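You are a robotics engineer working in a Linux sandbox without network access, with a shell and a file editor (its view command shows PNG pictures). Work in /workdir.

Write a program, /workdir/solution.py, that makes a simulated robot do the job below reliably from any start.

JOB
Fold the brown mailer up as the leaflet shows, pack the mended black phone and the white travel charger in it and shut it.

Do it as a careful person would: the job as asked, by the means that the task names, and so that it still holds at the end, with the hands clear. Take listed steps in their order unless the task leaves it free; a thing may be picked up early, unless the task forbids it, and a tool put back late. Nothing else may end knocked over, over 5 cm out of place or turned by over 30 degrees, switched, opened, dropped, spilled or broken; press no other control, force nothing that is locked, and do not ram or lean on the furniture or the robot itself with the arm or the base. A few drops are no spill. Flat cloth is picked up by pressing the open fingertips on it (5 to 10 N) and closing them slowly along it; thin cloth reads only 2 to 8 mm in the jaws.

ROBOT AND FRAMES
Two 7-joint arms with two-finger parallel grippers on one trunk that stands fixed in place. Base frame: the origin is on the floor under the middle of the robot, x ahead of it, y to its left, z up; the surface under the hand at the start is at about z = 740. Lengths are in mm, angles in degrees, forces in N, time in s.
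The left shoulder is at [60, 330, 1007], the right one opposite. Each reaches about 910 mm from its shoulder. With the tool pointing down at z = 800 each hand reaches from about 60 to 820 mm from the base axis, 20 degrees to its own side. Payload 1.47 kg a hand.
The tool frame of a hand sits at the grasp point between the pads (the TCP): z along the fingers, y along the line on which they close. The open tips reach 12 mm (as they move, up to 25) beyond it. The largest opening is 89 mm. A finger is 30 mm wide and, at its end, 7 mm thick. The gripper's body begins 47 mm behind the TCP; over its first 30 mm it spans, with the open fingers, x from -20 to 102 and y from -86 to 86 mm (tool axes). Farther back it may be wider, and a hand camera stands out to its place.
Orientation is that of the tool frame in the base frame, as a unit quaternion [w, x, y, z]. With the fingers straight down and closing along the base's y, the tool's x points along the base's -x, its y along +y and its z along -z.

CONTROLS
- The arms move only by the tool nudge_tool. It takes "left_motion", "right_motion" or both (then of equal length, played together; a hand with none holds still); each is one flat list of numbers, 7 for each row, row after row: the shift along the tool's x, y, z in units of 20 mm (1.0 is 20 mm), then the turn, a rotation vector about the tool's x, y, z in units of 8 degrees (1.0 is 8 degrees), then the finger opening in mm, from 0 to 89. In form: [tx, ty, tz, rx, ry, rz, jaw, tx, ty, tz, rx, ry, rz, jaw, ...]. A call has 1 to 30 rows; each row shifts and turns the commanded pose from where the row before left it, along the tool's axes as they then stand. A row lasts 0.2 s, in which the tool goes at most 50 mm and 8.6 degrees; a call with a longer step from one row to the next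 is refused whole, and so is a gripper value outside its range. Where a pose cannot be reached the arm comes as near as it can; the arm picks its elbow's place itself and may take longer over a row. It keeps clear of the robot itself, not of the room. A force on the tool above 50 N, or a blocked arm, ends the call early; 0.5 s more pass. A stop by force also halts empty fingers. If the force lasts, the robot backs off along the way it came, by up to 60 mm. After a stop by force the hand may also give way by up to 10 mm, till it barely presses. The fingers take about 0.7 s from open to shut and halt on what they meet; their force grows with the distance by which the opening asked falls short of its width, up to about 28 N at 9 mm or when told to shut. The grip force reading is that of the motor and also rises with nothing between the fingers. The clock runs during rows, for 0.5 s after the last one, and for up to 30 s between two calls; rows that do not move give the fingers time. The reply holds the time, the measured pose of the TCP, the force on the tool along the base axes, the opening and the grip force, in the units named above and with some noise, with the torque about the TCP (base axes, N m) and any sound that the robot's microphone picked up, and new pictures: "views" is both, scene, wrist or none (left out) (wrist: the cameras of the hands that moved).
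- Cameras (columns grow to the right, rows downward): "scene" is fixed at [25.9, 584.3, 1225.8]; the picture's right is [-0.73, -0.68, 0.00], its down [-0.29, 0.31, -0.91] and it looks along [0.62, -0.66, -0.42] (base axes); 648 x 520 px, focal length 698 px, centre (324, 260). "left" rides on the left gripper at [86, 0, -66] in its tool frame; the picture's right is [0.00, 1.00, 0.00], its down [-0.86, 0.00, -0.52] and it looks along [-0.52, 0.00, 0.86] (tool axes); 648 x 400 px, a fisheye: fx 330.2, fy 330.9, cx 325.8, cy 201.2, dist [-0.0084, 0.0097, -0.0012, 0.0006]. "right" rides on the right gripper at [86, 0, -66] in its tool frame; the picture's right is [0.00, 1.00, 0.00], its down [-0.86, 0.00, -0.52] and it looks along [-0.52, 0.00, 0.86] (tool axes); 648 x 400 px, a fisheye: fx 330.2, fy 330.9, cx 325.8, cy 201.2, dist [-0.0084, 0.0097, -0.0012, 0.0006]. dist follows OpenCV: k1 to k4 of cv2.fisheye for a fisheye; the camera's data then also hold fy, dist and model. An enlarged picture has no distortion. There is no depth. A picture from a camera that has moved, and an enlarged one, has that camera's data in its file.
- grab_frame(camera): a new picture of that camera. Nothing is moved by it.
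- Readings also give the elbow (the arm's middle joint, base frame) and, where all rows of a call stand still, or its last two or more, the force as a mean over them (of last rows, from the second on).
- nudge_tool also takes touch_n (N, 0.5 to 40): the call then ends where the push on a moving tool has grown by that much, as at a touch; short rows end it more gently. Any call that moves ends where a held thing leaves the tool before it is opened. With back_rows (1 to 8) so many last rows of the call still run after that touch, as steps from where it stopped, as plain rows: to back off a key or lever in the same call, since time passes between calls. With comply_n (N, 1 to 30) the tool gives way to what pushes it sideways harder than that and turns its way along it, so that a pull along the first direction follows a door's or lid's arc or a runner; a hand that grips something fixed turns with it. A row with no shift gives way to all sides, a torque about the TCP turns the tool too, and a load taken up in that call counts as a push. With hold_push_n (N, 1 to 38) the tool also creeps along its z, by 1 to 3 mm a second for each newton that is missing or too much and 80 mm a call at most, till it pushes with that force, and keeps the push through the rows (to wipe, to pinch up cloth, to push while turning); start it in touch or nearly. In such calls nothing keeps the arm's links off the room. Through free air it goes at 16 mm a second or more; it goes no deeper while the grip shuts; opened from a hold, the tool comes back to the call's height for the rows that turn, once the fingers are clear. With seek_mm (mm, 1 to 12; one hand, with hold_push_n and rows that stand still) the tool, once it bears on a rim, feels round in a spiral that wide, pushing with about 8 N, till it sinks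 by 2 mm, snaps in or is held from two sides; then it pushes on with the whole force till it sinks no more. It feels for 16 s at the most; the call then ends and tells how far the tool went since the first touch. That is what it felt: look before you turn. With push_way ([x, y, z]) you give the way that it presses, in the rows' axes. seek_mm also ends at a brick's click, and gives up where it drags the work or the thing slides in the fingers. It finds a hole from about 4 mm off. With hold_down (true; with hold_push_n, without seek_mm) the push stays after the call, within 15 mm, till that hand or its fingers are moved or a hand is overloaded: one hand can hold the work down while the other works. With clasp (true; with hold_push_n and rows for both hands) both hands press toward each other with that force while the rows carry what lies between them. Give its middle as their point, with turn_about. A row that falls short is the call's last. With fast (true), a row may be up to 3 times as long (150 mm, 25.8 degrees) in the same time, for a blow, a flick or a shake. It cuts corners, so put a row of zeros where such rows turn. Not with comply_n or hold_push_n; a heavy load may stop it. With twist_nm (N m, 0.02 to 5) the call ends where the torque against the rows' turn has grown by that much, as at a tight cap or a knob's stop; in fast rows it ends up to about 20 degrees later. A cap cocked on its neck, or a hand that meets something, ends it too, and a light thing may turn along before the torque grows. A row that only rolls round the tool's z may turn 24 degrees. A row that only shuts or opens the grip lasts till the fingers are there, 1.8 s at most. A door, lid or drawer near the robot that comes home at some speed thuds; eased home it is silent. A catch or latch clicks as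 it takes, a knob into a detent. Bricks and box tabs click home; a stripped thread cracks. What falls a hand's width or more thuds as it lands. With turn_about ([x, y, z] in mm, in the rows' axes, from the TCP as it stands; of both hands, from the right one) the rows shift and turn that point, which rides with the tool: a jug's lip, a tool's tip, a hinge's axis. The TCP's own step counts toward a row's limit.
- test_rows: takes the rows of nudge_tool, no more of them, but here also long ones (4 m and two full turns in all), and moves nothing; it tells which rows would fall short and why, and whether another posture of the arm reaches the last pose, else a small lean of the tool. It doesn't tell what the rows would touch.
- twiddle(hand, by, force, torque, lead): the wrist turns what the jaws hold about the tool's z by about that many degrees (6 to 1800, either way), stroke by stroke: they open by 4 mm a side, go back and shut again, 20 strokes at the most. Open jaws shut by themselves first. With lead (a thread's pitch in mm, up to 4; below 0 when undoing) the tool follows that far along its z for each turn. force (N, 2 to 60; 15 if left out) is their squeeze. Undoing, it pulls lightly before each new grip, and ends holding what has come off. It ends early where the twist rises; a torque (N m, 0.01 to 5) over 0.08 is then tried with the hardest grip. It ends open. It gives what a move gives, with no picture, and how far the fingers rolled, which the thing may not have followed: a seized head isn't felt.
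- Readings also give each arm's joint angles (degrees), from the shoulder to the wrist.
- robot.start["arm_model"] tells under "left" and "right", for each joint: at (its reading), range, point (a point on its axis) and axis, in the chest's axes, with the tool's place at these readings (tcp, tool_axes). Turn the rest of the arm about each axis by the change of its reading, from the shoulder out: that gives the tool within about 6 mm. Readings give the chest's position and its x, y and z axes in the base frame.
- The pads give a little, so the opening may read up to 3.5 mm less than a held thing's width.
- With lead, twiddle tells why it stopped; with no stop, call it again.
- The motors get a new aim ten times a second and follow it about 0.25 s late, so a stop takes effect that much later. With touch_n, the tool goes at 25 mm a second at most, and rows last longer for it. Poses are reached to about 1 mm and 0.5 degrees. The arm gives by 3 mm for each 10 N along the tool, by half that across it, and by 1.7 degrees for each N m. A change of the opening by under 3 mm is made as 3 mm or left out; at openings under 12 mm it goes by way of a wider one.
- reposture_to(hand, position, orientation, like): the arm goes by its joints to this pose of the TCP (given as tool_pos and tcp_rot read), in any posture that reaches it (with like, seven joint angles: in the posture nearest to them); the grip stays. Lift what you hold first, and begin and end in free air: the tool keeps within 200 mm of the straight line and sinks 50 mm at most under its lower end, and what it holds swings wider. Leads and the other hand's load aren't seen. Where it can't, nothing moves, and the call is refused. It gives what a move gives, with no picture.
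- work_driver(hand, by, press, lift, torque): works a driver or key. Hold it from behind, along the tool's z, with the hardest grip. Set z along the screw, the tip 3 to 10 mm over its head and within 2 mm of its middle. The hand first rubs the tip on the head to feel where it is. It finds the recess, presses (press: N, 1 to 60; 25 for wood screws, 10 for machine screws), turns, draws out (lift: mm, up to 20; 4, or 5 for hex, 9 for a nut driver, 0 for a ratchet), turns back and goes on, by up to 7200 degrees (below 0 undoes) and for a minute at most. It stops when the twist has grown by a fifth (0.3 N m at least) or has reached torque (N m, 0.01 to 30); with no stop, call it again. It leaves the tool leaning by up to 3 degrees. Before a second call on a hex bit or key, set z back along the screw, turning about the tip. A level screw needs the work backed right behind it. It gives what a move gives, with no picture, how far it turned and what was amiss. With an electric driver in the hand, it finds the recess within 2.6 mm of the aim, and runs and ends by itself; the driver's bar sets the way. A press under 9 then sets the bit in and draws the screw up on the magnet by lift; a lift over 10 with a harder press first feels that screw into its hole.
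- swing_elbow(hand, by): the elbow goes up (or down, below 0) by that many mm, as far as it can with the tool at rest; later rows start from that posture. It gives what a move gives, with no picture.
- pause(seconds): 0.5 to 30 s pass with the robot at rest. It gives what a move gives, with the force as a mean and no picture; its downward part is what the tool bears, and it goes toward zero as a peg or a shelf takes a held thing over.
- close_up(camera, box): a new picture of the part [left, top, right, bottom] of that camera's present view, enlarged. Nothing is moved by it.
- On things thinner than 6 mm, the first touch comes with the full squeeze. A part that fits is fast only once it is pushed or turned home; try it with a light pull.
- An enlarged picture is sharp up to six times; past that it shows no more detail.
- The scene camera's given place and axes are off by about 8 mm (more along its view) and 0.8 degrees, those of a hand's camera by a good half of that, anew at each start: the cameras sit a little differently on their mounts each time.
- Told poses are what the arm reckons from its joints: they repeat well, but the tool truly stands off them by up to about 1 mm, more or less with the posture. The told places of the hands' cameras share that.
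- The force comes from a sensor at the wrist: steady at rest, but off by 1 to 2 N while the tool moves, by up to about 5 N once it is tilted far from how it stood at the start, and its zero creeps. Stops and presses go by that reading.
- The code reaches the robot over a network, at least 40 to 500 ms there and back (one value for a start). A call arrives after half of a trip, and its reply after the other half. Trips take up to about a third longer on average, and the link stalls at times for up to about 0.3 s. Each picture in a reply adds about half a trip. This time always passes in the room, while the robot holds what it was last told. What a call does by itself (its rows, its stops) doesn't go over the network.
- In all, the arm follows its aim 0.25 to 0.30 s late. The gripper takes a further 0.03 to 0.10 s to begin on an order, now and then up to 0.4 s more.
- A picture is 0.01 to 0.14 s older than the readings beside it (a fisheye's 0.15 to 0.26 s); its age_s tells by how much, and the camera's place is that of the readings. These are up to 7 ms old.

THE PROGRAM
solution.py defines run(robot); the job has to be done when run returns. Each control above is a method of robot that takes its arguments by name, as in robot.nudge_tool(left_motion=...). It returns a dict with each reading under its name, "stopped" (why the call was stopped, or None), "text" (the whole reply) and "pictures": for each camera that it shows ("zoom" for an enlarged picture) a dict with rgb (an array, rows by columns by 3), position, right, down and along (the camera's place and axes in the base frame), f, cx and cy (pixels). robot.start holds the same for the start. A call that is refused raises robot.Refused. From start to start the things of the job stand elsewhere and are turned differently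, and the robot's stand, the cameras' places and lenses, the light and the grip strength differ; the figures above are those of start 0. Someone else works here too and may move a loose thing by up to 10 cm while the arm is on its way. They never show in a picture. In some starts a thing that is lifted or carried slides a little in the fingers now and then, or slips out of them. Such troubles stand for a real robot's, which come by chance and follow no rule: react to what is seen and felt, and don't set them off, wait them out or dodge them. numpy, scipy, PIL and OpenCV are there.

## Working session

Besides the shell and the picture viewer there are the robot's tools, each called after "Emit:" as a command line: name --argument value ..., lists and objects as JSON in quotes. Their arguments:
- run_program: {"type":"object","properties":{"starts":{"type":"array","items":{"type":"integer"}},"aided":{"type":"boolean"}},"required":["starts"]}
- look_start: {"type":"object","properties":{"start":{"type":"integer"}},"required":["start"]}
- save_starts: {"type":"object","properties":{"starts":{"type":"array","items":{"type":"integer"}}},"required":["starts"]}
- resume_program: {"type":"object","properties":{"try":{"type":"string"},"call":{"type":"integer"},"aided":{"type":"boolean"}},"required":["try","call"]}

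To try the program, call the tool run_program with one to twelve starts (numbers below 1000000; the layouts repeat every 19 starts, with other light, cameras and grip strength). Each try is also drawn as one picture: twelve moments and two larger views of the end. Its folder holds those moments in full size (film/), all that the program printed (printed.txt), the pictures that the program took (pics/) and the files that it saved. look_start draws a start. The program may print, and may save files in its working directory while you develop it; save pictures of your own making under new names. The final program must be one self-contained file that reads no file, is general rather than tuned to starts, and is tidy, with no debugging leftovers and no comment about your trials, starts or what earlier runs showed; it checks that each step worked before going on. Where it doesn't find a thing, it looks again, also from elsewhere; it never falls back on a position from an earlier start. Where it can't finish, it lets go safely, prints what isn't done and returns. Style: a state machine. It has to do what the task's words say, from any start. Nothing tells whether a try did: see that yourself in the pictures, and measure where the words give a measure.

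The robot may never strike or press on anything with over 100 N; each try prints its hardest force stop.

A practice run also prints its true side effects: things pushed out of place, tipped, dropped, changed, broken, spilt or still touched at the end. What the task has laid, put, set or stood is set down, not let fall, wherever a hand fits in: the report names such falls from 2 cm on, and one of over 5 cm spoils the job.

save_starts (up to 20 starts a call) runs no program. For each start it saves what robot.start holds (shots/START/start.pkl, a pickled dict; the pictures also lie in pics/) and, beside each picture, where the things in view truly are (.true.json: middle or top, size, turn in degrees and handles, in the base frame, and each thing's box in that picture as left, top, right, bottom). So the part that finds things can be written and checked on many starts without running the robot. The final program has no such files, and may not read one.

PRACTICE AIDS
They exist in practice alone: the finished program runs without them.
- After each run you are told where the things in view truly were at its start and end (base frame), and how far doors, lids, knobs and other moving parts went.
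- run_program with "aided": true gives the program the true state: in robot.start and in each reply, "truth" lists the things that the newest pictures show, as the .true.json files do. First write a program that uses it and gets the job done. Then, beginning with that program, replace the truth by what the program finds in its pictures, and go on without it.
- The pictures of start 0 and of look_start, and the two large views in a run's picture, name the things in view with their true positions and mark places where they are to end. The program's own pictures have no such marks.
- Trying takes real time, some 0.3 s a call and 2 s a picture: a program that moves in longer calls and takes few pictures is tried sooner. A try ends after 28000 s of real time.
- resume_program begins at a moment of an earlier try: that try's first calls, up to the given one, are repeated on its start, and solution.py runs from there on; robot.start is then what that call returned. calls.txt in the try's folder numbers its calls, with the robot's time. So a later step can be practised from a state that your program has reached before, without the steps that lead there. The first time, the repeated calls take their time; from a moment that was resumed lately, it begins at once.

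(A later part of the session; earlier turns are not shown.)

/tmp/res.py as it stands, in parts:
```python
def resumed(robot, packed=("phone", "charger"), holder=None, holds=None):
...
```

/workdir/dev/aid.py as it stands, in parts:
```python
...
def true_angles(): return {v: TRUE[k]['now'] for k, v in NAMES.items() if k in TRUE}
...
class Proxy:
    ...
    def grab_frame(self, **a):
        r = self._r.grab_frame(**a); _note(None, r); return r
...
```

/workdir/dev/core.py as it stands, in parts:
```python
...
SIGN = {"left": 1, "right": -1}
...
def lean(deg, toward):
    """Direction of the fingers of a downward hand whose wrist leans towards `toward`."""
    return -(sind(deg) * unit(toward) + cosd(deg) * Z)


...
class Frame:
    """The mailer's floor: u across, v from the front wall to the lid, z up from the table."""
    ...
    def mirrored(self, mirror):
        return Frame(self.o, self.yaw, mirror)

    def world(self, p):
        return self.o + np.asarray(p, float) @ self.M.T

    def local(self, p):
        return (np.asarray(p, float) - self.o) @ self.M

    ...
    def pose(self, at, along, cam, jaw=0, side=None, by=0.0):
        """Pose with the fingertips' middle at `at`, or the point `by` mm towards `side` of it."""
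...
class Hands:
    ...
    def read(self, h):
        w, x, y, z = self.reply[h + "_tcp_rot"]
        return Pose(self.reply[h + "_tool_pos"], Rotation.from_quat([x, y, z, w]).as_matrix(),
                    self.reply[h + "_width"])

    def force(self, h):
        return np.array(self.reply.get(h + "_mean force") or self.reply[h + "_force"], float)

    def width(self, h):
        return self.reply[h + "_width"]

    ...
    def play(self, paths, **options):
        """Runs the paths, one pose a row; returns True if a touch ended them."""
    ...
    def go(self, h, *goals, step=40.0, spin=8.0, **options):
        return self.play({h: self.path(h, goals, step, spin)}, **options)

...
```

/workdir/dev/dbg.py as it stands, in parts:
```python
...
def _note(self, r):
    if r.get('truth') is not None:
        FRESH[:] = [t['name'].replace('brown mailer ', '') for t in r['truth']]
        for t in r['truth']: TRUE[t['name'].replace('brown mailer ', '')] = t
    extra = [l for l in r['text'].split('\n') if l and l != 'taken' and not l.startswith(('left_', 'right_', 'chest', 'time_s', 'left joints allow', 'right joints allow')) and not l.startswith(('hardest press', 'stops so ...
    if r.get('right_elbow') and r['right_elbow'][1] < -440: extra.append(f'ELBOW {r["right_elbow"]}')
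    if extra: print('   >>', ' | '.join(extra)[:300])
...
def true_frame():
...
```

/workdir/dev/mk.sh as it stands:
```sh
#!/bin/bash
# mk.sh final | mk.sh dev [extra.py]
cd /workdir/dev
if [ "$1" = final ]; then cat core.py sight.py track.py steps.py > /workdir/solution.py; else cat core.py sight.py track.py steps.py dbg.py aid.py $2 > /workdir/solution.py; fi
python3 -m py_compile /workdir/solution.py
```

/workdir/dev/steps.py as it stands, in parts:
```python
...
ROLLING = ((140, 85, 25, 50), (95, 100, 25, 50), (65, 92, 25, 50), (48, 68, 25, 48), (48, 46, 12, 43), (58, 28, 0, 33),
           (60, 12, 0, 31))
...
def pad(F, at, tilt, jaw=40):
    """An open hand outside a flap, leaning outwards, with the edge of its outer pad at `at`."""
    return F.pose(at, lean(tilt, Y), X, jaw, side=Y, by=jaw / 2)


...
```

Emit:
resume_program --try "050_start22" --call 290 --aided true

```text
start 22: the program ran to its end; ended at 610 s after 25 calls; force stops 0; side effects: parcel front is still touched; parcel left inner is still touched; picture: runs/051_start22/film.png
truly, at the start (base frame, mm): brown mailer middle [461.0, 10.0, 741.0], turned -76.0 degrees; mended black phone middle [552.0, -265.0, 748.0], turned -81.0 degrees; brown mailer inside top [465.0, 11.0, 743.0], turned -76.0 degrees; white travel charger middle [516.0, 263.0, 751.0], turned -153.0 degrees; brown mailer right front ear middle [408.0, -113.0, 741.0], turned to -0.0 degrees (shut 90.0, open 0.0); brown mailer right inner wall middle [505.0, -170.0, 741.0], turned to -0.0 degrees (shut 90.0, open 0.0); brown mailer left inner wall middle [417.0, 191.0, 741.0], turned to -0.0 degrees (shut 90.0, open 0.0); brown mailer right wall top middle [497.0, -138.0, 741.0], turned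 to -0.0 degrees (shut 90.0, open 0.0); brown mailer left wall top middle [425.0, 159.0, 741.0], turned to -0.0 degrees (shut 90.0, open 0.0); brown mailer right outer wall middle [489.0, -105.0, 741.0], turned to -0.0 degrees (shut 90.0, open 0.0); brown mailer left outer wall middle [433.0, 126.0, 741.0], turned to -0.0 degrees (shut 90.0, open 0.0); brown mailer left back ear middle [514.0, 134.0, 741.0], turned to 0.0 degrees (shut 90.0, open 0.0); brown mailer left lid wing middle [595.0, 145.0, 741.0], turned to 0.0 degrees (shut 90.0, open 0.0); brown mailer left front ear middle [357.0, 96.0, 741.0], turned to -0.0 degrees (shut 90.0, open 0.0); brown mailer right back ear middle [564.0, -75.0, 741.0], turned to 0.0 degrees (shut 90.0, open 0.0); brown mailer front wall middle [381.0, -9.0, 741.0], turned to 0.0 degrees (shut 90.0, open 0.0)
truly, at the end (base frame, mm): brown mailer middle [461.0, 29.0, 742.0], turned 91.0 degrees; mended black phone middle [573.0, -306.0, 748.0], turned -80.0 degrees; brown mailer inside top [457.0, 29.0, 743.0], turned 91.0 degrees; white travel charger middle [516.0, 371.0, 751.0], turned -153.0 degrees; brown mailer left inner wall middle [462.0, -41.0, 774.0], turned to 59.5 degrees (shut 90.0, open 0.0); brown mailer left outer wall middle [462.0, -59.0, 772.0], turned to 89.0 degrees (shut 90.0, open 0.0); brown mailer front wall middle [512.0, 30.0, 772.0], turned to 90.1 degrees (shut 90.0, open 0.0); brown mailer left wall top middle [462.0, -56.0, 802.0], turned to 98.1 degrees (shut 90.0, open 0.0); brown mailer right front ear middle [489.0, 115.0, 771.0], turned to 89.4 degrees (shut 90.0, open 0.0); brown mailer back wall middle [409.0, 29.0, 772.0], turned to 88.8 degrees (shut 90.0, open 0.0); brown mailer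 right inner wall middle [460.0, 111.0, 772.0], turned to 85.4 degrees (shut 90.0, open 0.0); brown mailer right wall top middle [460.0, 115.0, 802.0], turned to 93.9 degrees (shut 90.0, open 0.0); brown mailer left lid wing middle [399.0, -70.0, 851.0], turned to 1.1 degrees (shut 90.0, open 0.0); brown mailer right outer wall middle [460.0, 118.0, 772.0], turned to 89.6 degrees (shut 90.0, open 0.0); brown mailer right back ear middle [431.0, 114.0, 771.0], turned to 89.4 degrees (shut 90.0, open 0.0); brown mailer lid middle [398.0, 29.0, 851.0], turned to -10.9 degrees (shut 90.0, open 0.0)
truly, parts that move: brown mailer right front ear turns from 90 (shut) to 0 (open) degrees: -0 at the start, -26.4 to 152.5 on the way, 89.4 at the end; brown mailer right inner wall turns from 90 (shut) to 0 (open) degrees: -0 at the start, -0 to 108.3 on the way, 85.4 at the end; brown mailer left inner wall turns from 90 (shut) to 0 (open) degrees: -0 at the start, -0 to 59.5 on the way, 59.5 at the end; brown mailer right wall top turns from 90 (shut) to 0 (open) degrees: -0 at the start, -0 to 99 on the way, 93.9 at the end; brown mailer left wall top turns from 90 (shut) to 0 (open) degrees: -0 at the start, -0.7 to 98.3 on the way, 98.1 at the end; brown mailer right outer wall turns from 90 (shut) to 0 (open) degrees: -0 at the start, -0 to 90.4 on the way, 89.6 at the end; brown mailer left outer wall turns from 90 (shut) to 0 (open) degrees: -0 at the start, -0 to 90.4 on the way, 89 at the end; brown mailer left back ear turns from 90 (shut) to 0 (open) degrees: 0 at the start, -56.8 to 150.1 on the way, 89.4 at the end
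start w 0.1 r -0.7 l 15.2 ears 85.5 88.7 bf 88.7 90.1 box [ 0.8 -0.6] -0.2 tip [202.5 -23.9  56.5] F [ 0.6 -0.5  0.7] 40.1
under w 0.1 r -0.1 l 15.3 ears 85.5 88.7 bf 88.7 90.2 box [ 1.4 -1. ] -0.2 tip [191.9  -0.4  16.1] F [ 1.4 -0.7  0.3] 40.1
60 w 37.8 r 11.7 l 36.3 ears 85.5 88.7 bf 88.7 90.2 box [ 1.6 -1.2] -0.3 tip [126.5  -0.9 105.2] F [ 2.1 -0.8  1.1] 40.1
110 w 37.8 r 10.3 l 33.4 ears 85.5 89.7 bf 88.7 90.2 box [ 0.9 -0.4] -0.2 tip [ 35.4  -1.1 114.8] F [ 1.1 -1.2  1.7] 40.1
back w 37.8 r 1.3 l 17.0 ears 85.7 88.9 bf 88.8 90.2 box [ 0.9 -0.9] -0.1 tip [180.8  -0.2 133.9] F [ 0.6 -0.5  0.6] 40.1
down w 43.0 r 1.3 l 17.0 ears 85.7 88.9 bf 88.8 90.2 box [ 0.8 -1. ] -0.2 tip [203.1  -0.4  61.6] F [ 0.6 -0.8  0.3] 49.9
(140, 85, 25, 50) w 59.5 r 1.6 l 17.2 ears 86.3 88.9 bf 88.8 90.2 box [ 1. -1.] -0.2 tip [162.7  -0.5  75.2] F [ 1.2 -0.2  0.4] 49.9
(95, 100, 25, 50) w 81.4 r 3.5 l 20.5 ears 88.6 88.9 bf 88.8 90.2 box [ 1.2 -1. ] -0.2 tip [117.9  -1.5  89.8] F [ 1.  -0.7  0.6] 49.9
(65, 92, 25, 50) w 90.4 r 11.5 l 33.0 ears 90.0 90.0 bf 88.8 90.2 box [ 1.6 -1.2] -0.3 tip [87.8 -0.9 81.8] F [ 2.2 -0.4  0.8] 49.9
(48, 68, 25, 48) w 90.4 r 44.9 l 43.0 ears 90.0 90.0 bf 88.8 90.2 box [ 1.2 -0.4] -0.4 tip [70.1 -0.9 58.4] F [ 2.  -1.2  2.3] 46.8
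(48, 46, 12, 43) w 90.3 r 75.4 l 42.8 ears 89.8 89.8 bf 88.8 90.1 box [ 0.8 -0.4] -0.3 tip [69.6 -0.8 42. ] F [ 0.4 -0.8  2. ] 43.2
(58, 28, 0, 33) w 89.1 r 98.2 l 46.6 ears 89.4 89.4 bf 88.8 90.1 box [ 0.6 -1. ] 0.3 tip [74.5 -1.  28.6] F [-0.1  0.5  2.2] 33.1
(60, 12, 0, 31) w 89.0 r 98.2 l 59.5 ears 89.4 89.4 bf 88.8 90.1 box [ 0.6 -0.6] 0.3 tip [75.9 -0.7 12.8] F [-0.7 -0.5  1.8] 30.5
```

```bash
cd /workdir/dev && cat > /tmp/x3.py <<'EOF'
def run(robot):
    J = resumed(robot, packed=(), holder='left', holds='wall'); self = J; J.H.aim['left'].jaw = 0
    H, B = self.H, self.box; h = 'right'; S = B.mirrored(-1)
    def show(tag):
        for c in ('scene', 'right', 'left'): _note(None, robot.grab_frame(camera=c))
        T = true_angles(); F = true_frame()
        print(tag, 'w', T['right wall'], 'r', T['right ridge'], 'l', T['right lining'], 'ears', T.get('right back ear'), T.get('right front ear'), 'bf', T.get('back'), T.get('front'), 'box', J.box.local(F.o)[:2], round(F.yaw - B.yaw, 1), 'tip', S.local(H.read('right').tip), 'F', H.force('right') @ S.M, H.width('right'))
    show('start'); print(robot.start['text'][:900])
EOF
cat /tmp/res.py /tmp/x3.py > /tmp/extra.py; ./mk.sh dev /tmp/extra.py
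```

```text
(no output)
```

Emit:
resume_program --try "050_start22" --call 294 --aided true

```text
start 22: the program ran to its end; ended at 601 s after 3 calls; force stops 0; side effects: parcel front is still touched; parcel left inner is still touched; picture: runs/052_start22/film.png
truly, at the start (base frame, mm): brown mailer middle [461.0, 10.0, 741.0], turned -76.0 degrees; mended black phone middle [552.0, -265.0, 748.0], turned -81.0 degrees; brown mailer inside top [465.0, 11.0, 743.0], turned -76.0 degrees; white travel charger middle [516.0, 263.0, 751.0], turned -153.0 degrees; brown mailer right front ear middle [408.0, -113.0, 741.0], turned to -0.0 degrees (shut 90.0, open 0.0); brown mailer right inner wall middle [505.0, -170.0, 741.0], turned to -0.0 degrees (shut 90.0, open 0.0); brown mailer left inner wall middle [417.0, 191.0, 741.0], turned to -0.0 degrees (shut 90.0, open 0.0); brown mailer right wall top middle [497.0, -138.0, 741.0], turned to -0.0 degrees (shut 90.0, open 0.0); brown mailer left wall top middle [425.0, 159.0, 741.0], turned to -0.0 degrees (shut 90.0, open 0.0); brown mailer right outer wall middle [489.0, -105.0, 741.0], turned to -0.0 degrees (shut 90.0, open 0.0); brown mailer left outer wall middle [433.0, 126.0, 741.0], turned to -0.0 degrees (shut 90.0, open 0.0); brown mailer left back ear middle [514.0, 134.0, 741.0], turned to 0.0 degrees (shut 90.0, open 0.0); brown mailer left lid wing middle [595.0, 145.0, 741.0], turned to 0.0 degrees (shut 90.0, open 0.0); brown mailer left front ear middle [357.0, 96.0, 741.0], turned to -0.0 degrees (shut 90.0, open 0.0); brown mailer right back ear middle [564.0, -75.0, 741.0], turned to 0.0 degrees (shut 90.0, open 0.0); brown mailer front wall middle [381.0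, -9.0, 741.0], turned to 0.0 degrees (shut 90.0, open 0.0)
truly, at the end (base frame, mm): brown mailer middle [461.0, 30.0, 742.0], turned 91.0 degrees; mended black phone middle [573.0, -306.0, 748.0], turned -80.0 degrees; brown mailer inside top [457.0, 30.0, 743.0], turned 91.0 degrees; white travel charger middle [516.0, 371.0, 751.0], turned -153.0 degrees; brown mailer left inner wall middle [461.0, -44.0, 782.0], turned to 136.2 degrees (shut 90.0, open 0.0); brown mailer left outer wall middle [462.0, -59.0, 772.0], turned to 90.4 degrees (shut 90.0, open 0.0); brown mailer front wall middle [512.0, 30.0, 772.0], turned to 90.1 degrees (shut 90.0, open 0.0); brown mailer left wall top middle [462.0, -57.0, 806.0], turned to 20.4 degrees (shut 90.0, open 0.0); brown mailer left front ear middle [490.0, -55.0, 771.0], turned to 90.1 degrees (shut 90.0, open 0.0); brown mailer right front ear middle [489.0, 115.0, 771.0], turned to 89.4 degrees (shut 90.0, open 0.0); brown mailer back wall middle [409.0, 29.0, 772.0], turned to 88.8 degrees (shut 90.0, open 0.0); brown mailer right inner wall middle [460.0, 111.0, 772.0], turned to 85.4 degrees (shut 90.0, open 0.0); brown mailer right wall top middle [460.0, 115.0, 802.0], turned to 93.9 degrees (shut 90.0, open 0.0); brown mailer left lid wing middle [399.0, -70.0, 851.0], turned to 1.1 degrees (shut 90.0, open 0.0); brown mailer right outer wall middle [460.0, 118.0, 772.0], turned to 89.6 degrees (shut 90.0, open 0.0); brown mailer right back ear middle [430.0, 114.0, 771.0], turned to 89.4 degrees (shut 90.0, open 0.0)
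truly, parts that move: brown mailer right front ear turns from 90 (shut) to 0 (open) degrees: -0 at the start, -0 to 89.4 on the way, 89.4 at the end; brown mailer right inner wall turns from 90 (shut) to 0 (open) degrees: -0 at the start, -0 to 85.4 on the way, 85.4 at the end; brown mailer left inner wall turns from 90 (shut) to 0 (open) degrees: -0 at the start, -0 to 136.2 on the way, 136.2 at the end; brown mailer right wall top turns from 90 (shut) to 0 (open) degrees: -0 at the start, -0 to 94 on the way, 93.9 at the end; brown mailer left wall top turns from 90 (shut) to 0 (open) degrees: -0 at the start, -0.7 to 20.4 on the way, 20.4 at the end; brown mailer right outer wall turns from 90 (shut) to 0 (open) degrees: -0 at the start, -0 to 89.6 on the way, 89.6 at the end; brown mailer left outer wall turns from 90 (shut) to 0 (open) degrees: -0 at the start, -0 to 90.4 on the way, 90.4 at the end; brown mailer left back ear turns from 90 (shut) to 0 (open) degrees: 0 at the start, 0 to 90.1 on the way, 90.1 at the end
start w 90.4 r 20.4 l 136.2 ears 90.1 90.1 bf 88.8 90.1 box [ 0.6 -0.6] 0.3 tip [75.9 -0.8 13.7] F [ 0.4 -0.1  4.2] 30.7
time_s: 600.1
left_tool_pos: [511.9, 33.6, 792.2]
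left_tcp_rot: [0.076, 0.7, 0.706, -0.074]
left_force: [0.5, -1.3, -0.4]
left_torque: [0.01, 0.07, 0.01]
left_width: 2.9
left_grasp_force: 25.5
left_joint angles: [25.9, 24.4, 5.1, 118.1, 15.7, 32.2, 108.0]
left_elbow: [210.0, 252.0, 1251.9]
right_tool_pos: [461.5, -47.1, 778.4]
right_tcp_rot: [0.0, 1.0, 0.003, 0.002]
right_force: [0.1, -0.4, 4.2]
right_torque: [0.1, 0.05, 0.05]
right_width: 30.7
right_grasp_force: 0.3
right_joint angles: [33.1, 21.2, 2.1, 123.8, -1.6, 34.8, 36.1]
right_elbow: [189.0, -244.0, 1260.9]
right joints allow a turn about the tool's z of: [180.0, -250.0]
chest position: [0.1, 0.0, 1007.0]
chest axes: [[1.0, 0.0, 0.0001], [0.0, 1.0, 0.0], [-0.0001, 0.0, 1.0]]
```

```bash
cd /workdir/dev && cat > /tmp/x3.py <<'EOF'
def run(robot):
    J = resumed(robot, packed=(), holder='left', holds='wall'); self = J; J.H.aim['left'].jaw = 0
    H, B = self.H, self.box; h = 'right'; S = B.mirrored(-1)
    def show(tag):
        for c in ('right', 'left'): _note(None, robot.grab_frame(camera=c))
        T = true_angles(); F = true_frame()
        print(tag, 'w', T['right wall'], 'r', T['right ridge'], 'l', T['right lining'], 'ears', T.get('right back ear'), T.get('right front ear'), 'bf', T.get('back'), T.get('front'), 'box', J.box.local(F.o)[:2], round(F.yaw - B.yaw, 1), 'tip', S.local(H.read('right').tip), 'F', H.force('right') @ S.M, H.width('right'))
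    def inner(u, z, tilt, jaw):
        return S.pose((u, 0, z), lean(tilt, X), -Y, jaw, side=-X, by=jaw / 2)
    H.aim[h] = inner(180, 72, 25, 50)
    show('start')
    path = H.path(h, [inner(*row) for row in ROLLING], step=10); print(len(path))
    for a, b in ((0, 13), (13, 15), (15, 17), (17, 19), (19, 30)):
        H.play({h: path[a:b]}); show(b)
EOF
cat /tmp/res.py /tmp/x3.py > /tmp/extra.py; ./mk.sh dev /tmp/extra.py
```

```text
(no output)
```

Emit:
resume_program --try "050_start22" --call 293 --aided true

```text
start 22: the program ran to its end; ended at 607 s after 17 calls; force stops 0; side effects: parcel front is still touched; parcel left inner is still touched; picture: runs/053_start22/film.png
truly, at the start (base frame, mm): brown mailer middle [461.0, 10.0, 741.0], turned -76.0 degrees; mended black phone middle [552.0, -265.0, 748.0], turned -81.0 degrees; brown mailer inside top [465.0, 11.0, 743.0], turned -76.0 degrees; white travel charger middle [516.0, 263.0, 751.0], turned -153.0 degrees; brown mailer right front ear middle [408.0, -113.0, 741.0], turned to -0.0 degrees (shut 90.0, open 0.0); brown mailer right inner wall middle [505.0, -170.0, 741.0], turned to -0.0 degrees (shut 90.0, open 0.0); brown mailer left inner wall middle [417.0, 191.0, 741.0], turned to -0.0 degrees (shut 90.0, open 0.0); brown mailer right wall top middle [497.0, -138.0, 741.0], turned to -0.0 degrees (shut 90.0, open 0.0); brown mailer left wall top middle [425.0, 159.0, 741.0], turned to -0.0 degrees (shut 90.0, open 0.0); brown mailer right outer wall middle [489.0, -105.0, 741.0], turned to -0.0 degrees (shut 90.0, open 0.0); brown mailer left outer wall middle [433.0, 126.0, 741.0], turned to -0.0 degrees (shut 90.0, open 0.0); brown mailer left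 back ear middle [514.0, 134.0, 741.0], turned to 0.0 degrees (shut 90.0, open 0.0); brown mailer left lid wing middle [595.0, 145.0, 741.0], turned to 0.0 degrees (shut 90.0, open 0.0); brown mailer left front ear middle [357.0, 96.0, 741.0], turned to -0.0 degrees (shut 90.0, open 0.0); brown mailer right back ear middle [564.0, -75.0, 741.0], turned to 0.0 degrees (shut 90.0, open 0.0); brown mailer front wall middle [381.0, -9.0, 741.0], turned to 0.0 degrees (shut 90.0, open 0.0)
truly, at the end (base frame, mm): brown mailer middle [461.0, 30.0, 742.0], turned 91.0 degrees; mended black phone middle [573.0, -306.0, 748.0], turned -80.0 degrees; brown mailer inside top [457.0, 30.0, 743.0], turned 91.0 degrees; white travel charger middle [516.0, 371.0, 751.0], turned -153.0 degrees; brown mailer left inner wall middle [462.0, -44.0, 781.0], turned to 136.0 degrees (shut 90.0, open 0.0); brown mailer left outer wall middle [462.0, -58.0, 772.0], turned to 90.4 degrees (shut 90.0, open 0.0); brown mailer front wall middle [512.0, 30.0, 772.0], turned to 90.1 degrees (shut 90.0, open 0.0); brown mailer left wall top middle [462.0, -57.0, 806.0], turned to 20.7 degrees (shut 90.0, open 0.0); brown mailer left front ear middle [491.0, -55.0, 771.0], turned to 90.0 degrees (shut 90.0, open 0.0); brown mailer right front ear middle [489.0, 115.0, 771.0], turned to 89.4 degrees (shut 90.0, open 0.0); brown mailer back wall middle [409.0, 29.0, 772.0], turned to 88.8 degrees (shut 90.0, open 0.0); brown mailer right inner wall middle [460.0, 111.0, 772.0], turned to 85.5 degrees (shut 90.0, open 0.0); brown mailer right wall top middle [460.0, 115.0, 802.0], turned to 93.9 degrees (shut 90.0, open 0.0); brown mailer left lid wing middle [399.0, -70.0, 851.0], turned to 1.1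 degrees (shut 90.0, open 0.0); brown mailer right outer wall middle [460.0, 118.0, 772.0], turned to 89.6 degrees (shut 90.0, open 0.0); brown mailer right back ear middle [431.0, 115.0, 771.0], turned to 89.4 degrees (shut 90.0, open 0.0)
truly, parts that move: brown mailer right front ear turns from 90 (shut) to 0 (open) degrees: -0 at the start, -0 to 89.4 on the way, 89.4 at the end; brown mailer right inner wall turns from 90 (shut) to 0 (open) degrees: -0 at the start, -0 to 85.5 on the way, 85.5 at the end; brown mailer left inner wall turns from 90 (shut) to 0 (open) degrees: -0 at the start, -0 to 136.1 on the way, 136 at the end; brown mailer right wall top turns from 90 (shut) to 0 (open) degrees: -0 at the start, -0 to 94 on the way, 93.9 at the end; brown mailer left wall top turns from 90 (shut) to 0 (open) degrees: -0 at the start, -0.7 to 21.7 on the way, 20.7 at the end; brown mailer right outer wall turns from 90 (shut) to 0 (open) degrees: -0 at the start, -0 to 89.6 on the way, 89.6 at the end; brown mailer left outer wall turns from 90 (shut) to 0 (open) degrees: -0 at the start, -0 to 90.4 on the way, 90.4 at the end; brown mailer left back ear turns from 90 (shut) to 0 (open) degrees: 0 at the start, 0 to 90.1 on the way, 90.1 at the end
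start w 23.7 r 9.0 l 34.5 ears 85.7 88.9 bf 88.8 90.2 box [ 2.4 -1.2] -0.4 tip [204.2  -0.4  62.4] F [ 3.1 -0.8  2.8] 49.9
23
13 w 86.3 r 6.2 l 39.6 ears 89.1 89.2 bf 88.8 90.1 box [ 1.2 -0.6] -0.2 tip [95.7 -0.9 83.4] F [ 0.9 -1.   0.9] 49.9
15 w 90.4 r 10.7 l 50.9 ears 90.0 90.0 bf 88.8 90.1 box [ 1.2 -0.4] -0.4 tip [81.8 -0.4 73.9] F [ 1.4 -1.1  1.7] 46.8
17 w 90.4 r 21.6 l 69.3 ears 90.0 90.0 bf 88.8 90.1 box [ 1.2 -0.6] -0.5 tip [70.1 -0.1 58.1] F [ 1.9 -0.9  2.2] 46.8
19 w 90.2 r 20.2 l 101.4 ears 89.7 89.7 bf 88.8 90.2 box [ 0.8 -0.6] -0.2 tip [69.8 -0.2 41.6] F [ 0.6 -0.8  2. ] 43.2
30 w 90.4 r 20.7 l 136.0 ears 90.1 90.0 bf 88.8 90.1 box [ 0.8 -0.6] 0.3 tip [75.4 -1.3 13.3] F [ 0.4 -0.1  4.1] 30.7
```

```bash
cd /workdir/dev && cat > /tmp/head.py <<'EOF'
def setup(robot):
    global J, H, B, h, S, show, inner, at, F, top
    J = resumed(robot, packed=(), holder='left', holds='wall'); J.H.aim['left'].jaw = 0
    H, B = J.H, J.box; h = 'right'; S = B.mirrored(-1)
    top, F = (Frame(S.world((u, 0, 0)), S.yaw - 90 * SIGN[h], SIGN[h]) for u in (153, 88.3))
    def show(tag):
        for c in ('right', 'left'): _note(None, robot.grab_frame(camera=c))
        T = true_angles(); F = true_frame()
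        print(tag, 'w', T.get('right wall'), 'r', T.get('right ridge'), 'l', T.get('right lining'), 'box', J.box.local(F.o)[:2], round(F.yaw - B.yaw, 1), 'tip', S.local(H.read('right').tip), 'F', H.force('right') @ S.M, H.width('right'))
    def inner(u, z, tilt, jaw):
        return S.pose((u, 0, z), lean(tilt, X), -Y, jaw, side=-X, by=jaw / 2)
    def at(v, z, tilt=30):
        return pad(F, (0, v, z), tilt)
EOF
cat > /tmp/x3.py <<'EOF'
def run(robot):
    setup(robot); H.aim[h].jaw = 40
    show('start')
    H.go(h, at(0, 110), step=20); show('0,110')
    H.go(h, at(60, 125), step=20); show('60,125')
    H.go(h, at(110, 125, 25), step=20); show('110,125')
    H.go(h, inner(215, 110, 25, 50), inner(215, 50, 25, 50), step=20); show('down')
    for row in ((175, 55, 25, 50), (135, 72, 25, 50), (100, 82, 25, 50), (80, 80, 25, 50), (64, 74, 25, 50), (48, 64, 25, 48), *ROLLING[4:]):
        H.go(h, inner(*row), step=10); show(row)
EOF
cat /tmp/res.py /tmp/head.py /tmp/x3.py > /tmp/extra.py; ./mk.sh dev /tmp/extra.py
```

```text
(no output)
```

Emit:
resume_program --try "050_start22" --call 292 --aided true

```text
start 22: the program ran to its end; ended at 618 s after 41 calls; force stops 0; side effects: parcel front is still touched; parcel left side is still touched; parcel left inner is still touched; picture: runs/054_start22/film.png
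truly, at the start (base frame, mm): brown mailer middle [461.0, 10.0, 741.0], turned -76.0 degrees; mended black phone middle [552.0, -265.0, 748.0], turned -81.0 degrees; brown mailer inside top [465.0, 11.0, 743.0], turned -76.0 degrees; white travel charger middle [516.0, 263.0, 751.0], turned -153.0 degrees; brown mailer right front ear middle [408.0, -113.0, 741.0], turned to -0.0 degrees (shut 90.0, open 0.0); brown mailer right inner wall middle [505.0, -170.0, 741.0], turned to -0.0 degrees (shut 90.0, open 0.0); brown mailer left inner wall middle [417.0, 191.0, 741.0], turned to -0.0 degrees (shut 90.0, open 0.0); brown mailer right wall top middle [497.0, -138.0, 741.0], turned to -0.0 degrees (shut 90.0, open 0.0); brown mailer left wall top middle [425.0, 159.0, 741.0], turned to -0.0 degrees (shut 90.0, open 0.0); brown mailer right outer wall middle [489.0, -105.0, 741.0], turned to -0.0 degrees (shut 90.0, open 0.0); brown mailer left outer wall middle [433.0, 126.0, 741.0], turned to -0.0 degrees (shut 90.0, open 0.0); brown mailer left back ear middle [514.0, 134.0, 741.0], turned to 0.0 degrees (shut 90.0, open 0.0); brown mailer left lid wing middle [595.0, 145.0, 741.0], turned to 0.0 degrees (shut 90.0, open 0.0); brown mailer left front ear middle [357.0, 96.0, 741.0], turned to -0.0 degrees (shut 90.0, open 0.0); brown mailer right back ear middle [564.0, -75.0, 741.0], turned to 0.0 degrees (shut 90.0, open 0.0); brown mailer front wall middle [381.0, -9.0, 741.0], turned to 0.0 degrees (shut 90.0, open 0.0)
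truly, at the end (base frame, mm): brown mailer middle [461.0, 30.0, 742.0], turned 90.0 degrees; mended black phone middle [573.0, -306.0, 748.0], turned -80.0 degrees; brown mailer inside top [457.0, 30.0, 743.0], turned 90.0 degrees; white travel charger middle [516.0, 371.0, 751.0], turned -153.0 degrees; brown mailer left inner wall middle [462.0, -42.0, 774.0], turned to 61.0 degrees (shut 90.0, open 0.0); brown mailer left wall top middle [462.0, -55.0, 802.0], turned to 98.9 degrees (shut 90.0, open 0.0); brown mailer front wall middle [512.0, 30.0, 772.0], turned to 90.2 degrees (shut 90.0, open 0.0); brown mailer left outer wall middle [462.0, -58.0, 772.0], turned to 89.6 degrees (shut 90.0, open 0.0); brown mailer right front ear middle [489.0, 115.0, 771.0], turned to 89.4 degrees (shut 90.0, open 0.0); brown mailer back wall middle [409.0, 30.0, 772.0], turned to 88.8 degrees (shut 90.0, open 0.0); brown mailer left lid wing middle [399.0, -70.0, 851.0], turned to 1.1 degrees (shut 90.0, open 0.0); brown mailer right inner wall middle [460.0, 111.0, 773.0], turned to 85.4 degrees (shut 90.0, open 0.0); brown mailer right wall top middle [460.0, 115.0, 803.0], turned to 93.9 degrees (shut 90.0, open 0.0); brown mailer right outer wall middle [460.0, 119.0, 773.0], turned to 89.6 degrees (shut 90.0, open 0.0); brown mailer lid middle [398.0, 29.0, 852.0], turned to -10.9 degrees (shut 90.0, open 0.0); brown mailer right lid wing middle [397.0, 128.0, 852.0], turned to 0.5 degrees (shut 90.0, open 0.0)
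truly, parts that move: brown mailer right front ear turns from 90 (shut) to 0 (open) degrees: -0 at the start, -0 to 89.4 on the way, 89.4 at the end; brown mailer right inner wall turns from 90 (shut) to 0 (open) degrees: -0 at the start, -0 to 85.4 on the way, 85.4 at the end; brown mailer left inner wall turns from 90 (shut) to 0 (open) degrees: -0 at the start, -0 to 61 on the way, 61 at the end; brown mailer right wall top turns from 90 (shut) to 0 (open) degrees: -0 at the start, -0 to 94 on the way, 93.9 at the end; brown mailer left wall top turns from 90 (shut) to 0 (open) degrees: -0 at the start, -0.7 to 99.8 on the way, 98.9 at the end; brown mailer right outer wall turns from 90 (shut) to 0 (open) degrees: -0 at the start, -0 to 89.6 on the way, 89.6 at the end; brown mailer left outer wall turns from 90 (shut) to 0 (open) degrees: -0 at the start, -0 to 90.4 on the way, 89.6 at the end; brown mailer left back ear turns from 90 (shut) to 0 (open) degrees: 0 at the start, 0 to 90.1 on the way, 90 at the end
start w None r 11.6 l 36.5 box [ 0.9 -0.4] -0.2 tip [ 35.2  -0.2 113.9] F [ 1.1 -1.   1.8] 40.1
0,110 w 78.4 r 4.6 l 23.2 box [ 1.2 -1. ] -0.2 tip [ 71.3  -0.3 119.7] F [ 0.9 -0.9  0.3] 40.1
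60,125 w 42.7 r 1.2 l 17.4 box [ 0.9 -0.4] -0.2 tip [131.6   0.1 134.6] F [ 0.6 -0.8  0.7] 40.1
110,125 w 42.7 r 1.2 l 17.4 box [ 0.9 -0.9] -0.1 tip [180.9   0.  133.1] F [ 0.6 -0.7  0.2] 40.1
down w 42.7 r 1.2 l 17.4 box [ 0.8 -1. ] -0.2 tip [237.5   0.5  37.8] F [ 0.3 -0.8  0.3] 49.9
(175, 55, 25, 50) w 42.7 r 1.2 l 17.4 box [ 0.8 -1. ] -0.2 tip [197.    0.   43.4] F [ 0.6 -0.6  0.4] 49.9
(135, 72, 25, 50) w 60.4 r 2.0 l 19.0 box [ 1.2 -0.6] -0.2 tip [157.6   0.3  60.4] F [ 1.1 -0.9  0.3] 49.9
(100, 82, 25, 50) w 82.1 r 2.9 l 19.3 box [ 1.2 -0.4] -0.4 tip [122.6  -0.6  70.6] F [ 1.4 -0.9  0.5] 49.9
(80, 80, 25, 50) w 90.4 r 8.0 l 25.4 box [ 1.8 -0.6] -0.4 tip [102.4  -0.5  69.5] F [ 2.3 -1.4  1.3] 49.9
(64, 74, 25, 50) w 90.4 r 22.1 l 36.6 box [ 1.8 -0.6] -0.4 tip [86.4 -0.4 64.4] F [ 2.5 -0.8  3.9] 51.1
(48, 64, 25, 48) w 90.4 r 45.3 l 34.4 box [ 1.6 -0.6] -0.4 tip [70.  -0.4 55.6] F [ 2.1 -1.7  3.4] 50.4
(48, 46, 12, 43) w 90.4 r 82.6 l 32.7 box [ 1.8 -0.6] -0.4 tip [68.8 -1.1 44.3] F [ 3.4 -0.5  6.1] 46.1
(58, 28, 0, 33) w 90.4 r 99.8 l 58.8 box [ 1.8 -1. ] -0.4 tip [73.1 -1.5 35.2] F [ 3.7  1.3 12.8] 37.2
(60, 12, 0, 31) w 89.7 r 99.0 l 60.9 box [ 1.6 -1. ] -0.2 tip [72.3 -2.4 23.3] F [ 2.1  3.3 19.7] 44.4
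```

```bash
cd /workdir/runs/054_start22 && ls pics | grep png | tail -14 && python3 -c "
import cv2,glob,numpy as np
f=sorted(glob.glob('pics/*.png'))[-8:]
ims=[cv2.imread(x) for x in f]
cv2.imwrite('/tmp/m.png',np.vstack([np.hstack(ims[k:k+2]) for k in (0,4,6)]))"
```

```text
360_right.png
361_left.png
363_right.png
364_left.png
366_right.png
367_left.png
369_right.png
370_left.png
372_right.png
373_left.png
375_right.png
377_left.png
379_right.png
380_left.png
```

View /tmp/m.png

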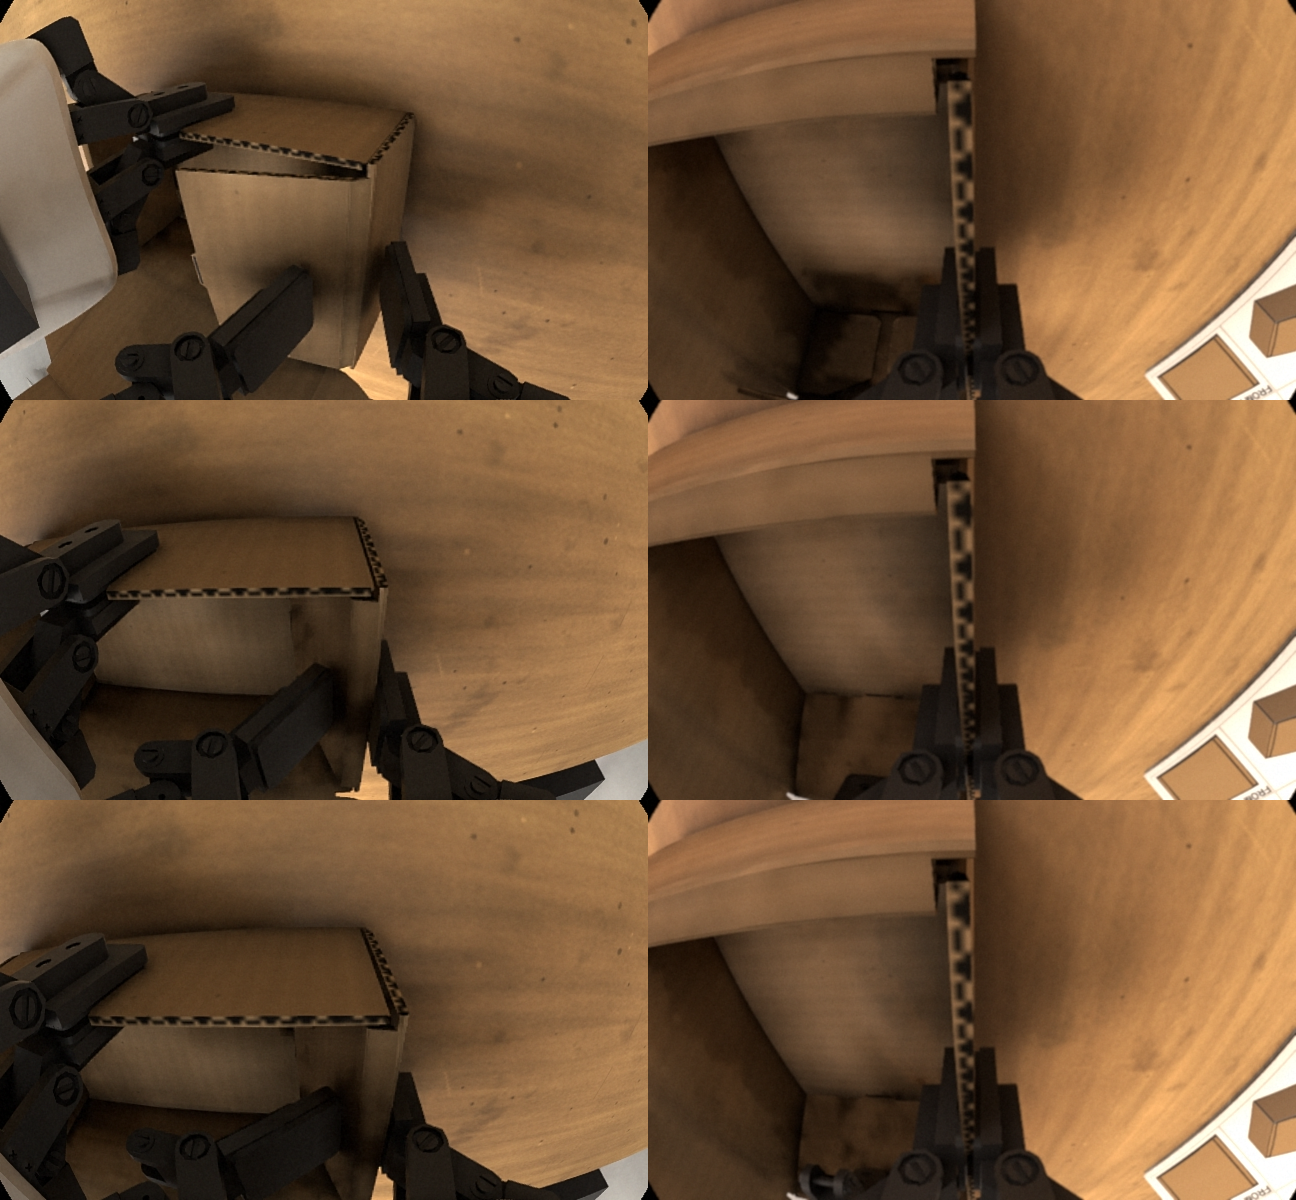

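```bash
cd /workdir/dev && cat track.py && sed -n 1,75p sight.py
```

```text
def placed(angles):
    """The turn and shift that take each panel from the flat blank to its place."""
    folds = turn(np.radians([axis * angles[name] for name, (_, _, axis, _) in PANELS.items()]))
    out = {}
    for fold, (name, (parent, at, _, _)) in zip(folds, PANELS.items()):
        R, t = out.get(parent, (np.eye(3), np.zeros(3)))
        out[name] = R @ fold, t + R @ (at - fold @ at)
    return out


def panel_edges(name):
    """Points on the edges of both faces of a panel, their directions, and the hinge that each lies on."""
    points, normals = border(PANELS[name][3])
    hinge = np.full(len(points), -1)
    for i, (other, (parent, _, _, outline)) in enumerate(PANELS.items()):
        if name == parent or other == PANELS[name][0]:
            hinge[within(outline, points + normals) > 0] = max(i, list(PANELS).index(name))
    return np.vstack([points, points + 3 * Z]), np.tile(np.cross(Z, normals), (2, 1)), np.tile(hinge, 2)


EDGES = {name: panel_edges(name) for name in PANELS}


def edges_in_sight(angles, eye):
    """Points on the edges that the folded mailer shows to an eye, and their directions."""
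    places = placed(angles)
    sharp = np.abs([angles[name] for name in PANELS] + [90]) > 40
    points, ways = [], []
    for name, (R, t) in places.items():
        p, way, hinge = EDGES[name]
        points.append(p[sharp[hinge]] @ R.T + t)
        ways.append(way[sharp[hinge]] @ R.T)
    points, ways = np.vstack(points), np.vstack(ways)
    for name, (R, t) in places.items():
        a, b = (points - t) @ R, (eye - t) @ R
        k = (1.5 - a[:, 2]) / (b[2] - a[:, 2])
        seen = (k < 0.002) | (k > 1) | (within(PANELS[name][3], a + k[:, None] * (b - a)) < 0.05)
        points, ways = points[seen], ways[seen]
    return points, ways


def edge_maps(view):
    """For twelve directions, how much each pixel looks like an edge that runs that way."""
    x, y = np.meshgrid(*[np.arange(-7, 8)] * 2)
    red, _, blue = np.moveaxis(np.log(view.rgb + 10), -1, 0)
    channels, maps = (np.log(view.rgb.mean(-1) + 10), 2 * (blue - red)), []
    for a in range(0, 180, 15):
        along, across = x * cosd(a) + y * sind(a), y * cosd(a) - x * sind(a)
        kernel = across * np.exp(-0.5 * ((along / 2.5) ** 2 + (across / 0.8) ** 2))
        step = np.hypot(*(cv2.filter2D(c, -1, 2 * kernel / np.abs(kernel).sum()) for c in channels))
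        step = step ** 2 / (step ** 2 + 0.1 * step + 0.04 ** 2)
        maps.append(np.where(view.hidden, 0, step - cv2.GaussianBlur(step, (0, 0), 4) - 0.08))
    return np.float32(maps)


class Match:
    """Fits the mailer's pose and the angles of its flaps to the edges in some views."""

    def __init__(self, sight, views):
        self.sight, self.views = sight, views
        self.maps = [edge_maps(view) for view in views]

    def edges(self, box, angles):
        """For each view the edges' points, their directions in the picture, and weights that count no place twice."""
        out = []
        for view in self.views:
            points, ways = edges_in_sight(angles, box.local(view.place(self.sight.mount[view.hand])[0]))
            a, b = self.sight.pixels(view, box.world([points, points + ways]))
            way = np.arctan2(*(b - a).T[::-1])
            marks = np.c_[a, 3 * np.cos(2 * way), 3 * np.sin(2 * way)]
            i, j = cKDTree(marks).query_pairs(7, output_type="ndarray").T
            near = np.exp(-((marks[i] - marks[j]) ** 2).sum(1) / 12)
            out.append((points, np.degrees(way), 1 / (1 + np.bincount(np.r_[i, j], np.r_[near, near], len(a)))))
        return out

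    def scores(self, maps, edges, box, steps=np.zeros(1)):
        """How well the edges agree with the maps, for each turn and shift of the mailer by these steps."""
        shifts, out = np.stack(np.meshgrid(steps, steps, [0], indexing="ij"), -1), []
        for turned in 0.6 * steps[np.abs(steps) < 70]:
            total = 0
            for view, layers, (points, way, weight) in zip(self.views, maps, edges):
                uv = self.sight.pixels(view, Frame(box.o, box.yaw + turned).world(points) + shifts)
                layer = np.broadcast_to(np.round((way - turned) / 15) % 12, uv.shape[:-1])
                total = total + ndimage.map_coordinates(layers, [layer, uv[..., 1], uv[..., 0]], order=1) @ weight
            out.append(total)
        return np.array(out)

    def poses(self, box, angles, span, step):
        """The poses within `span` mm that match better than those next to them, the best first."""
        maps = self.maps if step < 3 else [ndimage.gaussian_filter(np.maximum(m, 0), (0, 2.5, 2.5)) for m in self.maps]
        steps = np.arange(-span, span + step / 2, step)
        edges = self.edges(box, angles)
        if span > 5:
            edges = [[a[e[0][:, 2] < 70][::2] for a in e] for e in edges]
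        scores = self.scores(maps, edges, box, steps)
        peaks = sorted(zip(*np.nonzero(scores == ndimage.maximum_filter(scores, 5))), key=lambda peak: -scores[peak])
        return [Frame(box.o + (steps[i], steps[j], 0), box.yaw + 0.6 * steps[np.abs(steps) < 70][k]) for k, i, j in peaks]

    def score(self, box, angles):
        return self.scores(self.maps, self.edges(box, angles), box).item()

    def fold(self, box, angles, name, options):
        """Turns a flap to the best of these angles; it stays as it is where the views do not tell."""
        low, high = -42 if name.endswith(("ear", "wing", "lid")) else 0, 92 if name == "lid" else 120
        trials = [angles] + [{**angles, name: a} for a in options if low <= a <= high]
        return max(trials, key=lambda trial: self.score(box, trial) - 0.015 * abs(trial[name] - angles[name]))

    def refine(self, box, angles, doubtful):
        """The best fit near this one; the doubtful flaps are tried at every angle."""
        loose = [f"{h} {flap}" for h in HANDS if angles[h + " wall"] < 45 for flap in ("back ear", "front ear")]
        loose += ["back", "front"] * (len(loose) == 4)
        box = self.poses(box, angles, 12, 1.5)[0]
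        for step in (2.4, 2.4, 0.8):
            box = self.poses(box, angles, 1.5 * step, step / 2)[0]
            for name in PANELS:
                if name in (*doubtful, *loose, "lid"):
                    angles = self.fold(box, angles, name, angles[name] + step * vec(-3, -2, -1, 1, 2, 3))
            for name in doubtful:
                angles = self.fold(box, angles, name, range(-42, 121, 3))
            loose, doubtful = loose + doubtful, []
        return box, angles

    def fit(self, box, beliefs, doubtful, wide):
        """The best fit from any of the believed sets of angles: pose, angles, and agreement per edge point in sight."""
        starts = [(box, angles) for angles in beliefs]
        if wide:
            starts = [(self.poses(pose, angles, 6, 1.5)[0], angles) for angles in beliefs
                      for pose in self.poses(box, angles, 126, 6)[:8]]
            starts = sorted(starts, key=lambda start: -self.score(*start))[:2]
        fits = [self.refine(*start, doubtful) for start in starts]
        box, angles = max(fits, key=lambda fit: self.score(*fit) + 0.7 * (fit is fits[0]))
        seen = sum((sample(np.float32(~view.hidden), self.sight.pixels(view, box.world(points))) > 0.5) @ weight
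                   for view, (points, _, weight) in zip(self.views, self.edges(box, angles)))
        return box, angles, self.score(box, angles) / max(seen, 80)


def panels():
    """The blank's panels: parent, a point and the axis of the hinge, and the outline when flat."""
    def rect(u0, u1, v0, v1):
        return [(u0, v0), (u1, v0), (u1, v1), (u0, v1)]

    out = {"base": (None, (0, 0), X, rect(-88.3, 88.3, -51.5, 51.5)),
           "back": ("base", (0, 51.5), X, rect(-85, 85, 51.5, 112.5)),
           "front": ("base", (0, -51.5), -X, rect(-85, 85, -112.5, -51.5)),
           "lid": ("back", (0, 112.5), X, rect(-77, 77, 112.5, 212)),
           "tuck": ("lid", (0, 212), X, [(-73, 212), (73, 212), (73, 250), (57, 268), (-57, 268), (-73, 250)])}
    ear = [(85, 55), (129, 55), (132, 58.5), (132, 95), (107, 109.5), (85, 111)]
    wing = [(77, 115), (100, 123), (118, 140), (129.5, 158), (129.5, 188), (77, 206)]
    for h, s in SIGN.items():
        for name, parent, u, outline in (
                ("back ear", "back", 85, ear), ("front ear", "front", 85, np.multiply(ear, (1, -1))),
                ("wing", "lid", 77, wing), ("wall", "base", 88.3, rect(88.3, 149.5, -53, 53)),
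                ("ridge", h + " wall", 149.5, rect(149.5, 156, -50, 50)),
                ("lining", h + " ridge", 156, [(156, -50), (215, -46), (215, 46), (156, 50)])):
            out[f"{h} {name}"] = (parent, (s * u, 0), -s * Y, np.multiply(outline, (s, 1)))
    return {name: (parent, vec(*at, 1.5), axis, cv2.convexHull(np.float32(outline))[:, 0].astype(float))
            for name, (parent, at, axis, outline) in out.items()}


PANELS = panels()
# Length, width and height of the top face's body, and whether it is lighter or darker than the wood.
THINGS = {"phone": (110, 48, 16, -1), "charger": (50, 38, 22, 1)}


def within(outline, points):
    """How deep the points lie inside a convex outline; below 0 outside."""
    along = np.roll(outline, -1, 0) - outline
    inward = along[:, ::-1] * (-1, 1) / np.linalg.norm(along, axis=1, keepdims=True)
    return (points[..., :2] @ inward.T - (outline * inward).sum(1)).min(-1)


def border(outline, pitch=5.0):
    """Points along a convex outline, and the outward direction at each."""
    points, normals = [], []
    for a, b in zip(outline, np.roll(outline, -1, 0)):
        n = int(np.linalg.norm(b - a) / pitch)
        points += [(*(a + (b - a) * (i + 0.5) / n), 0) for i in range(n)]
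        normals += [unit((b[1] - a[1], a[0] - b[0], 0))] * n
    return np.array(points), np.array(normals)


def rim():
    """The flat blank's outline against the table."""
    points, normals = (np.vstack(a) for a in zip(*(border(panel[3]) for panel in PANELS.values())))
    bare = np.all([within(p[3], points + k * normals) < -0.5 for p in PANELS.values() for k in (4, 8)], 0)
    return points[bare], normals[bare]


class View:
    """A picture of a hand's camera. `grey` is about 0 on the wood, 0.2 on card and 0.6 on uncoloured things."""

    def __init__(self, picture, hand, pose, other=None):
        self.data, self.hand, self.R = picture, hand, pose.R
        self.rgb = picture["rgb"].astype(np.float32) + 4
        soft = cv2.GaussianBlur(self.rgb, (0, 0), 0.7)
        self.light = np.log(soft.mean(-1))
        self.grey = np.log(soft[..., 2] / soft[..., 0])
        warm = self.grey < np.percentile(self.grey, 15) + 0.25
        self.grey -= np.percentile(self.grey[warm], 40)
        self.light -= np.median(self.light[warm])
        hidden = np.zeros(self.grey.shape, np.uint8)
        for P in filter(None, (pose, other)):
            y, z = P.jaw / 2, tip_reach(P.jaw)
            parts = [[(x, side * (y + a), z + b) for x in (-18, 18) for a, b in section] for side in (1, -1)
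                     for section in (((-5, 3), (9, 3), (15, -36), (-6, -40)), ((-6, -36), (15, -32), (34, -56), (-10, -58)))]
            if P is other:
                parts += [[(x, y, z) for x in xs for y in (-w, w) for z in zs] for xs, w, zs in
                          (((-28, 28), 58, (-44, -90)), ((-60, 42), 50, (-85, -135)), ((30, 108), 18, (-58, -125)), ((-45, 45), 45, (-135, -190)))]
            for corners in parts:
```

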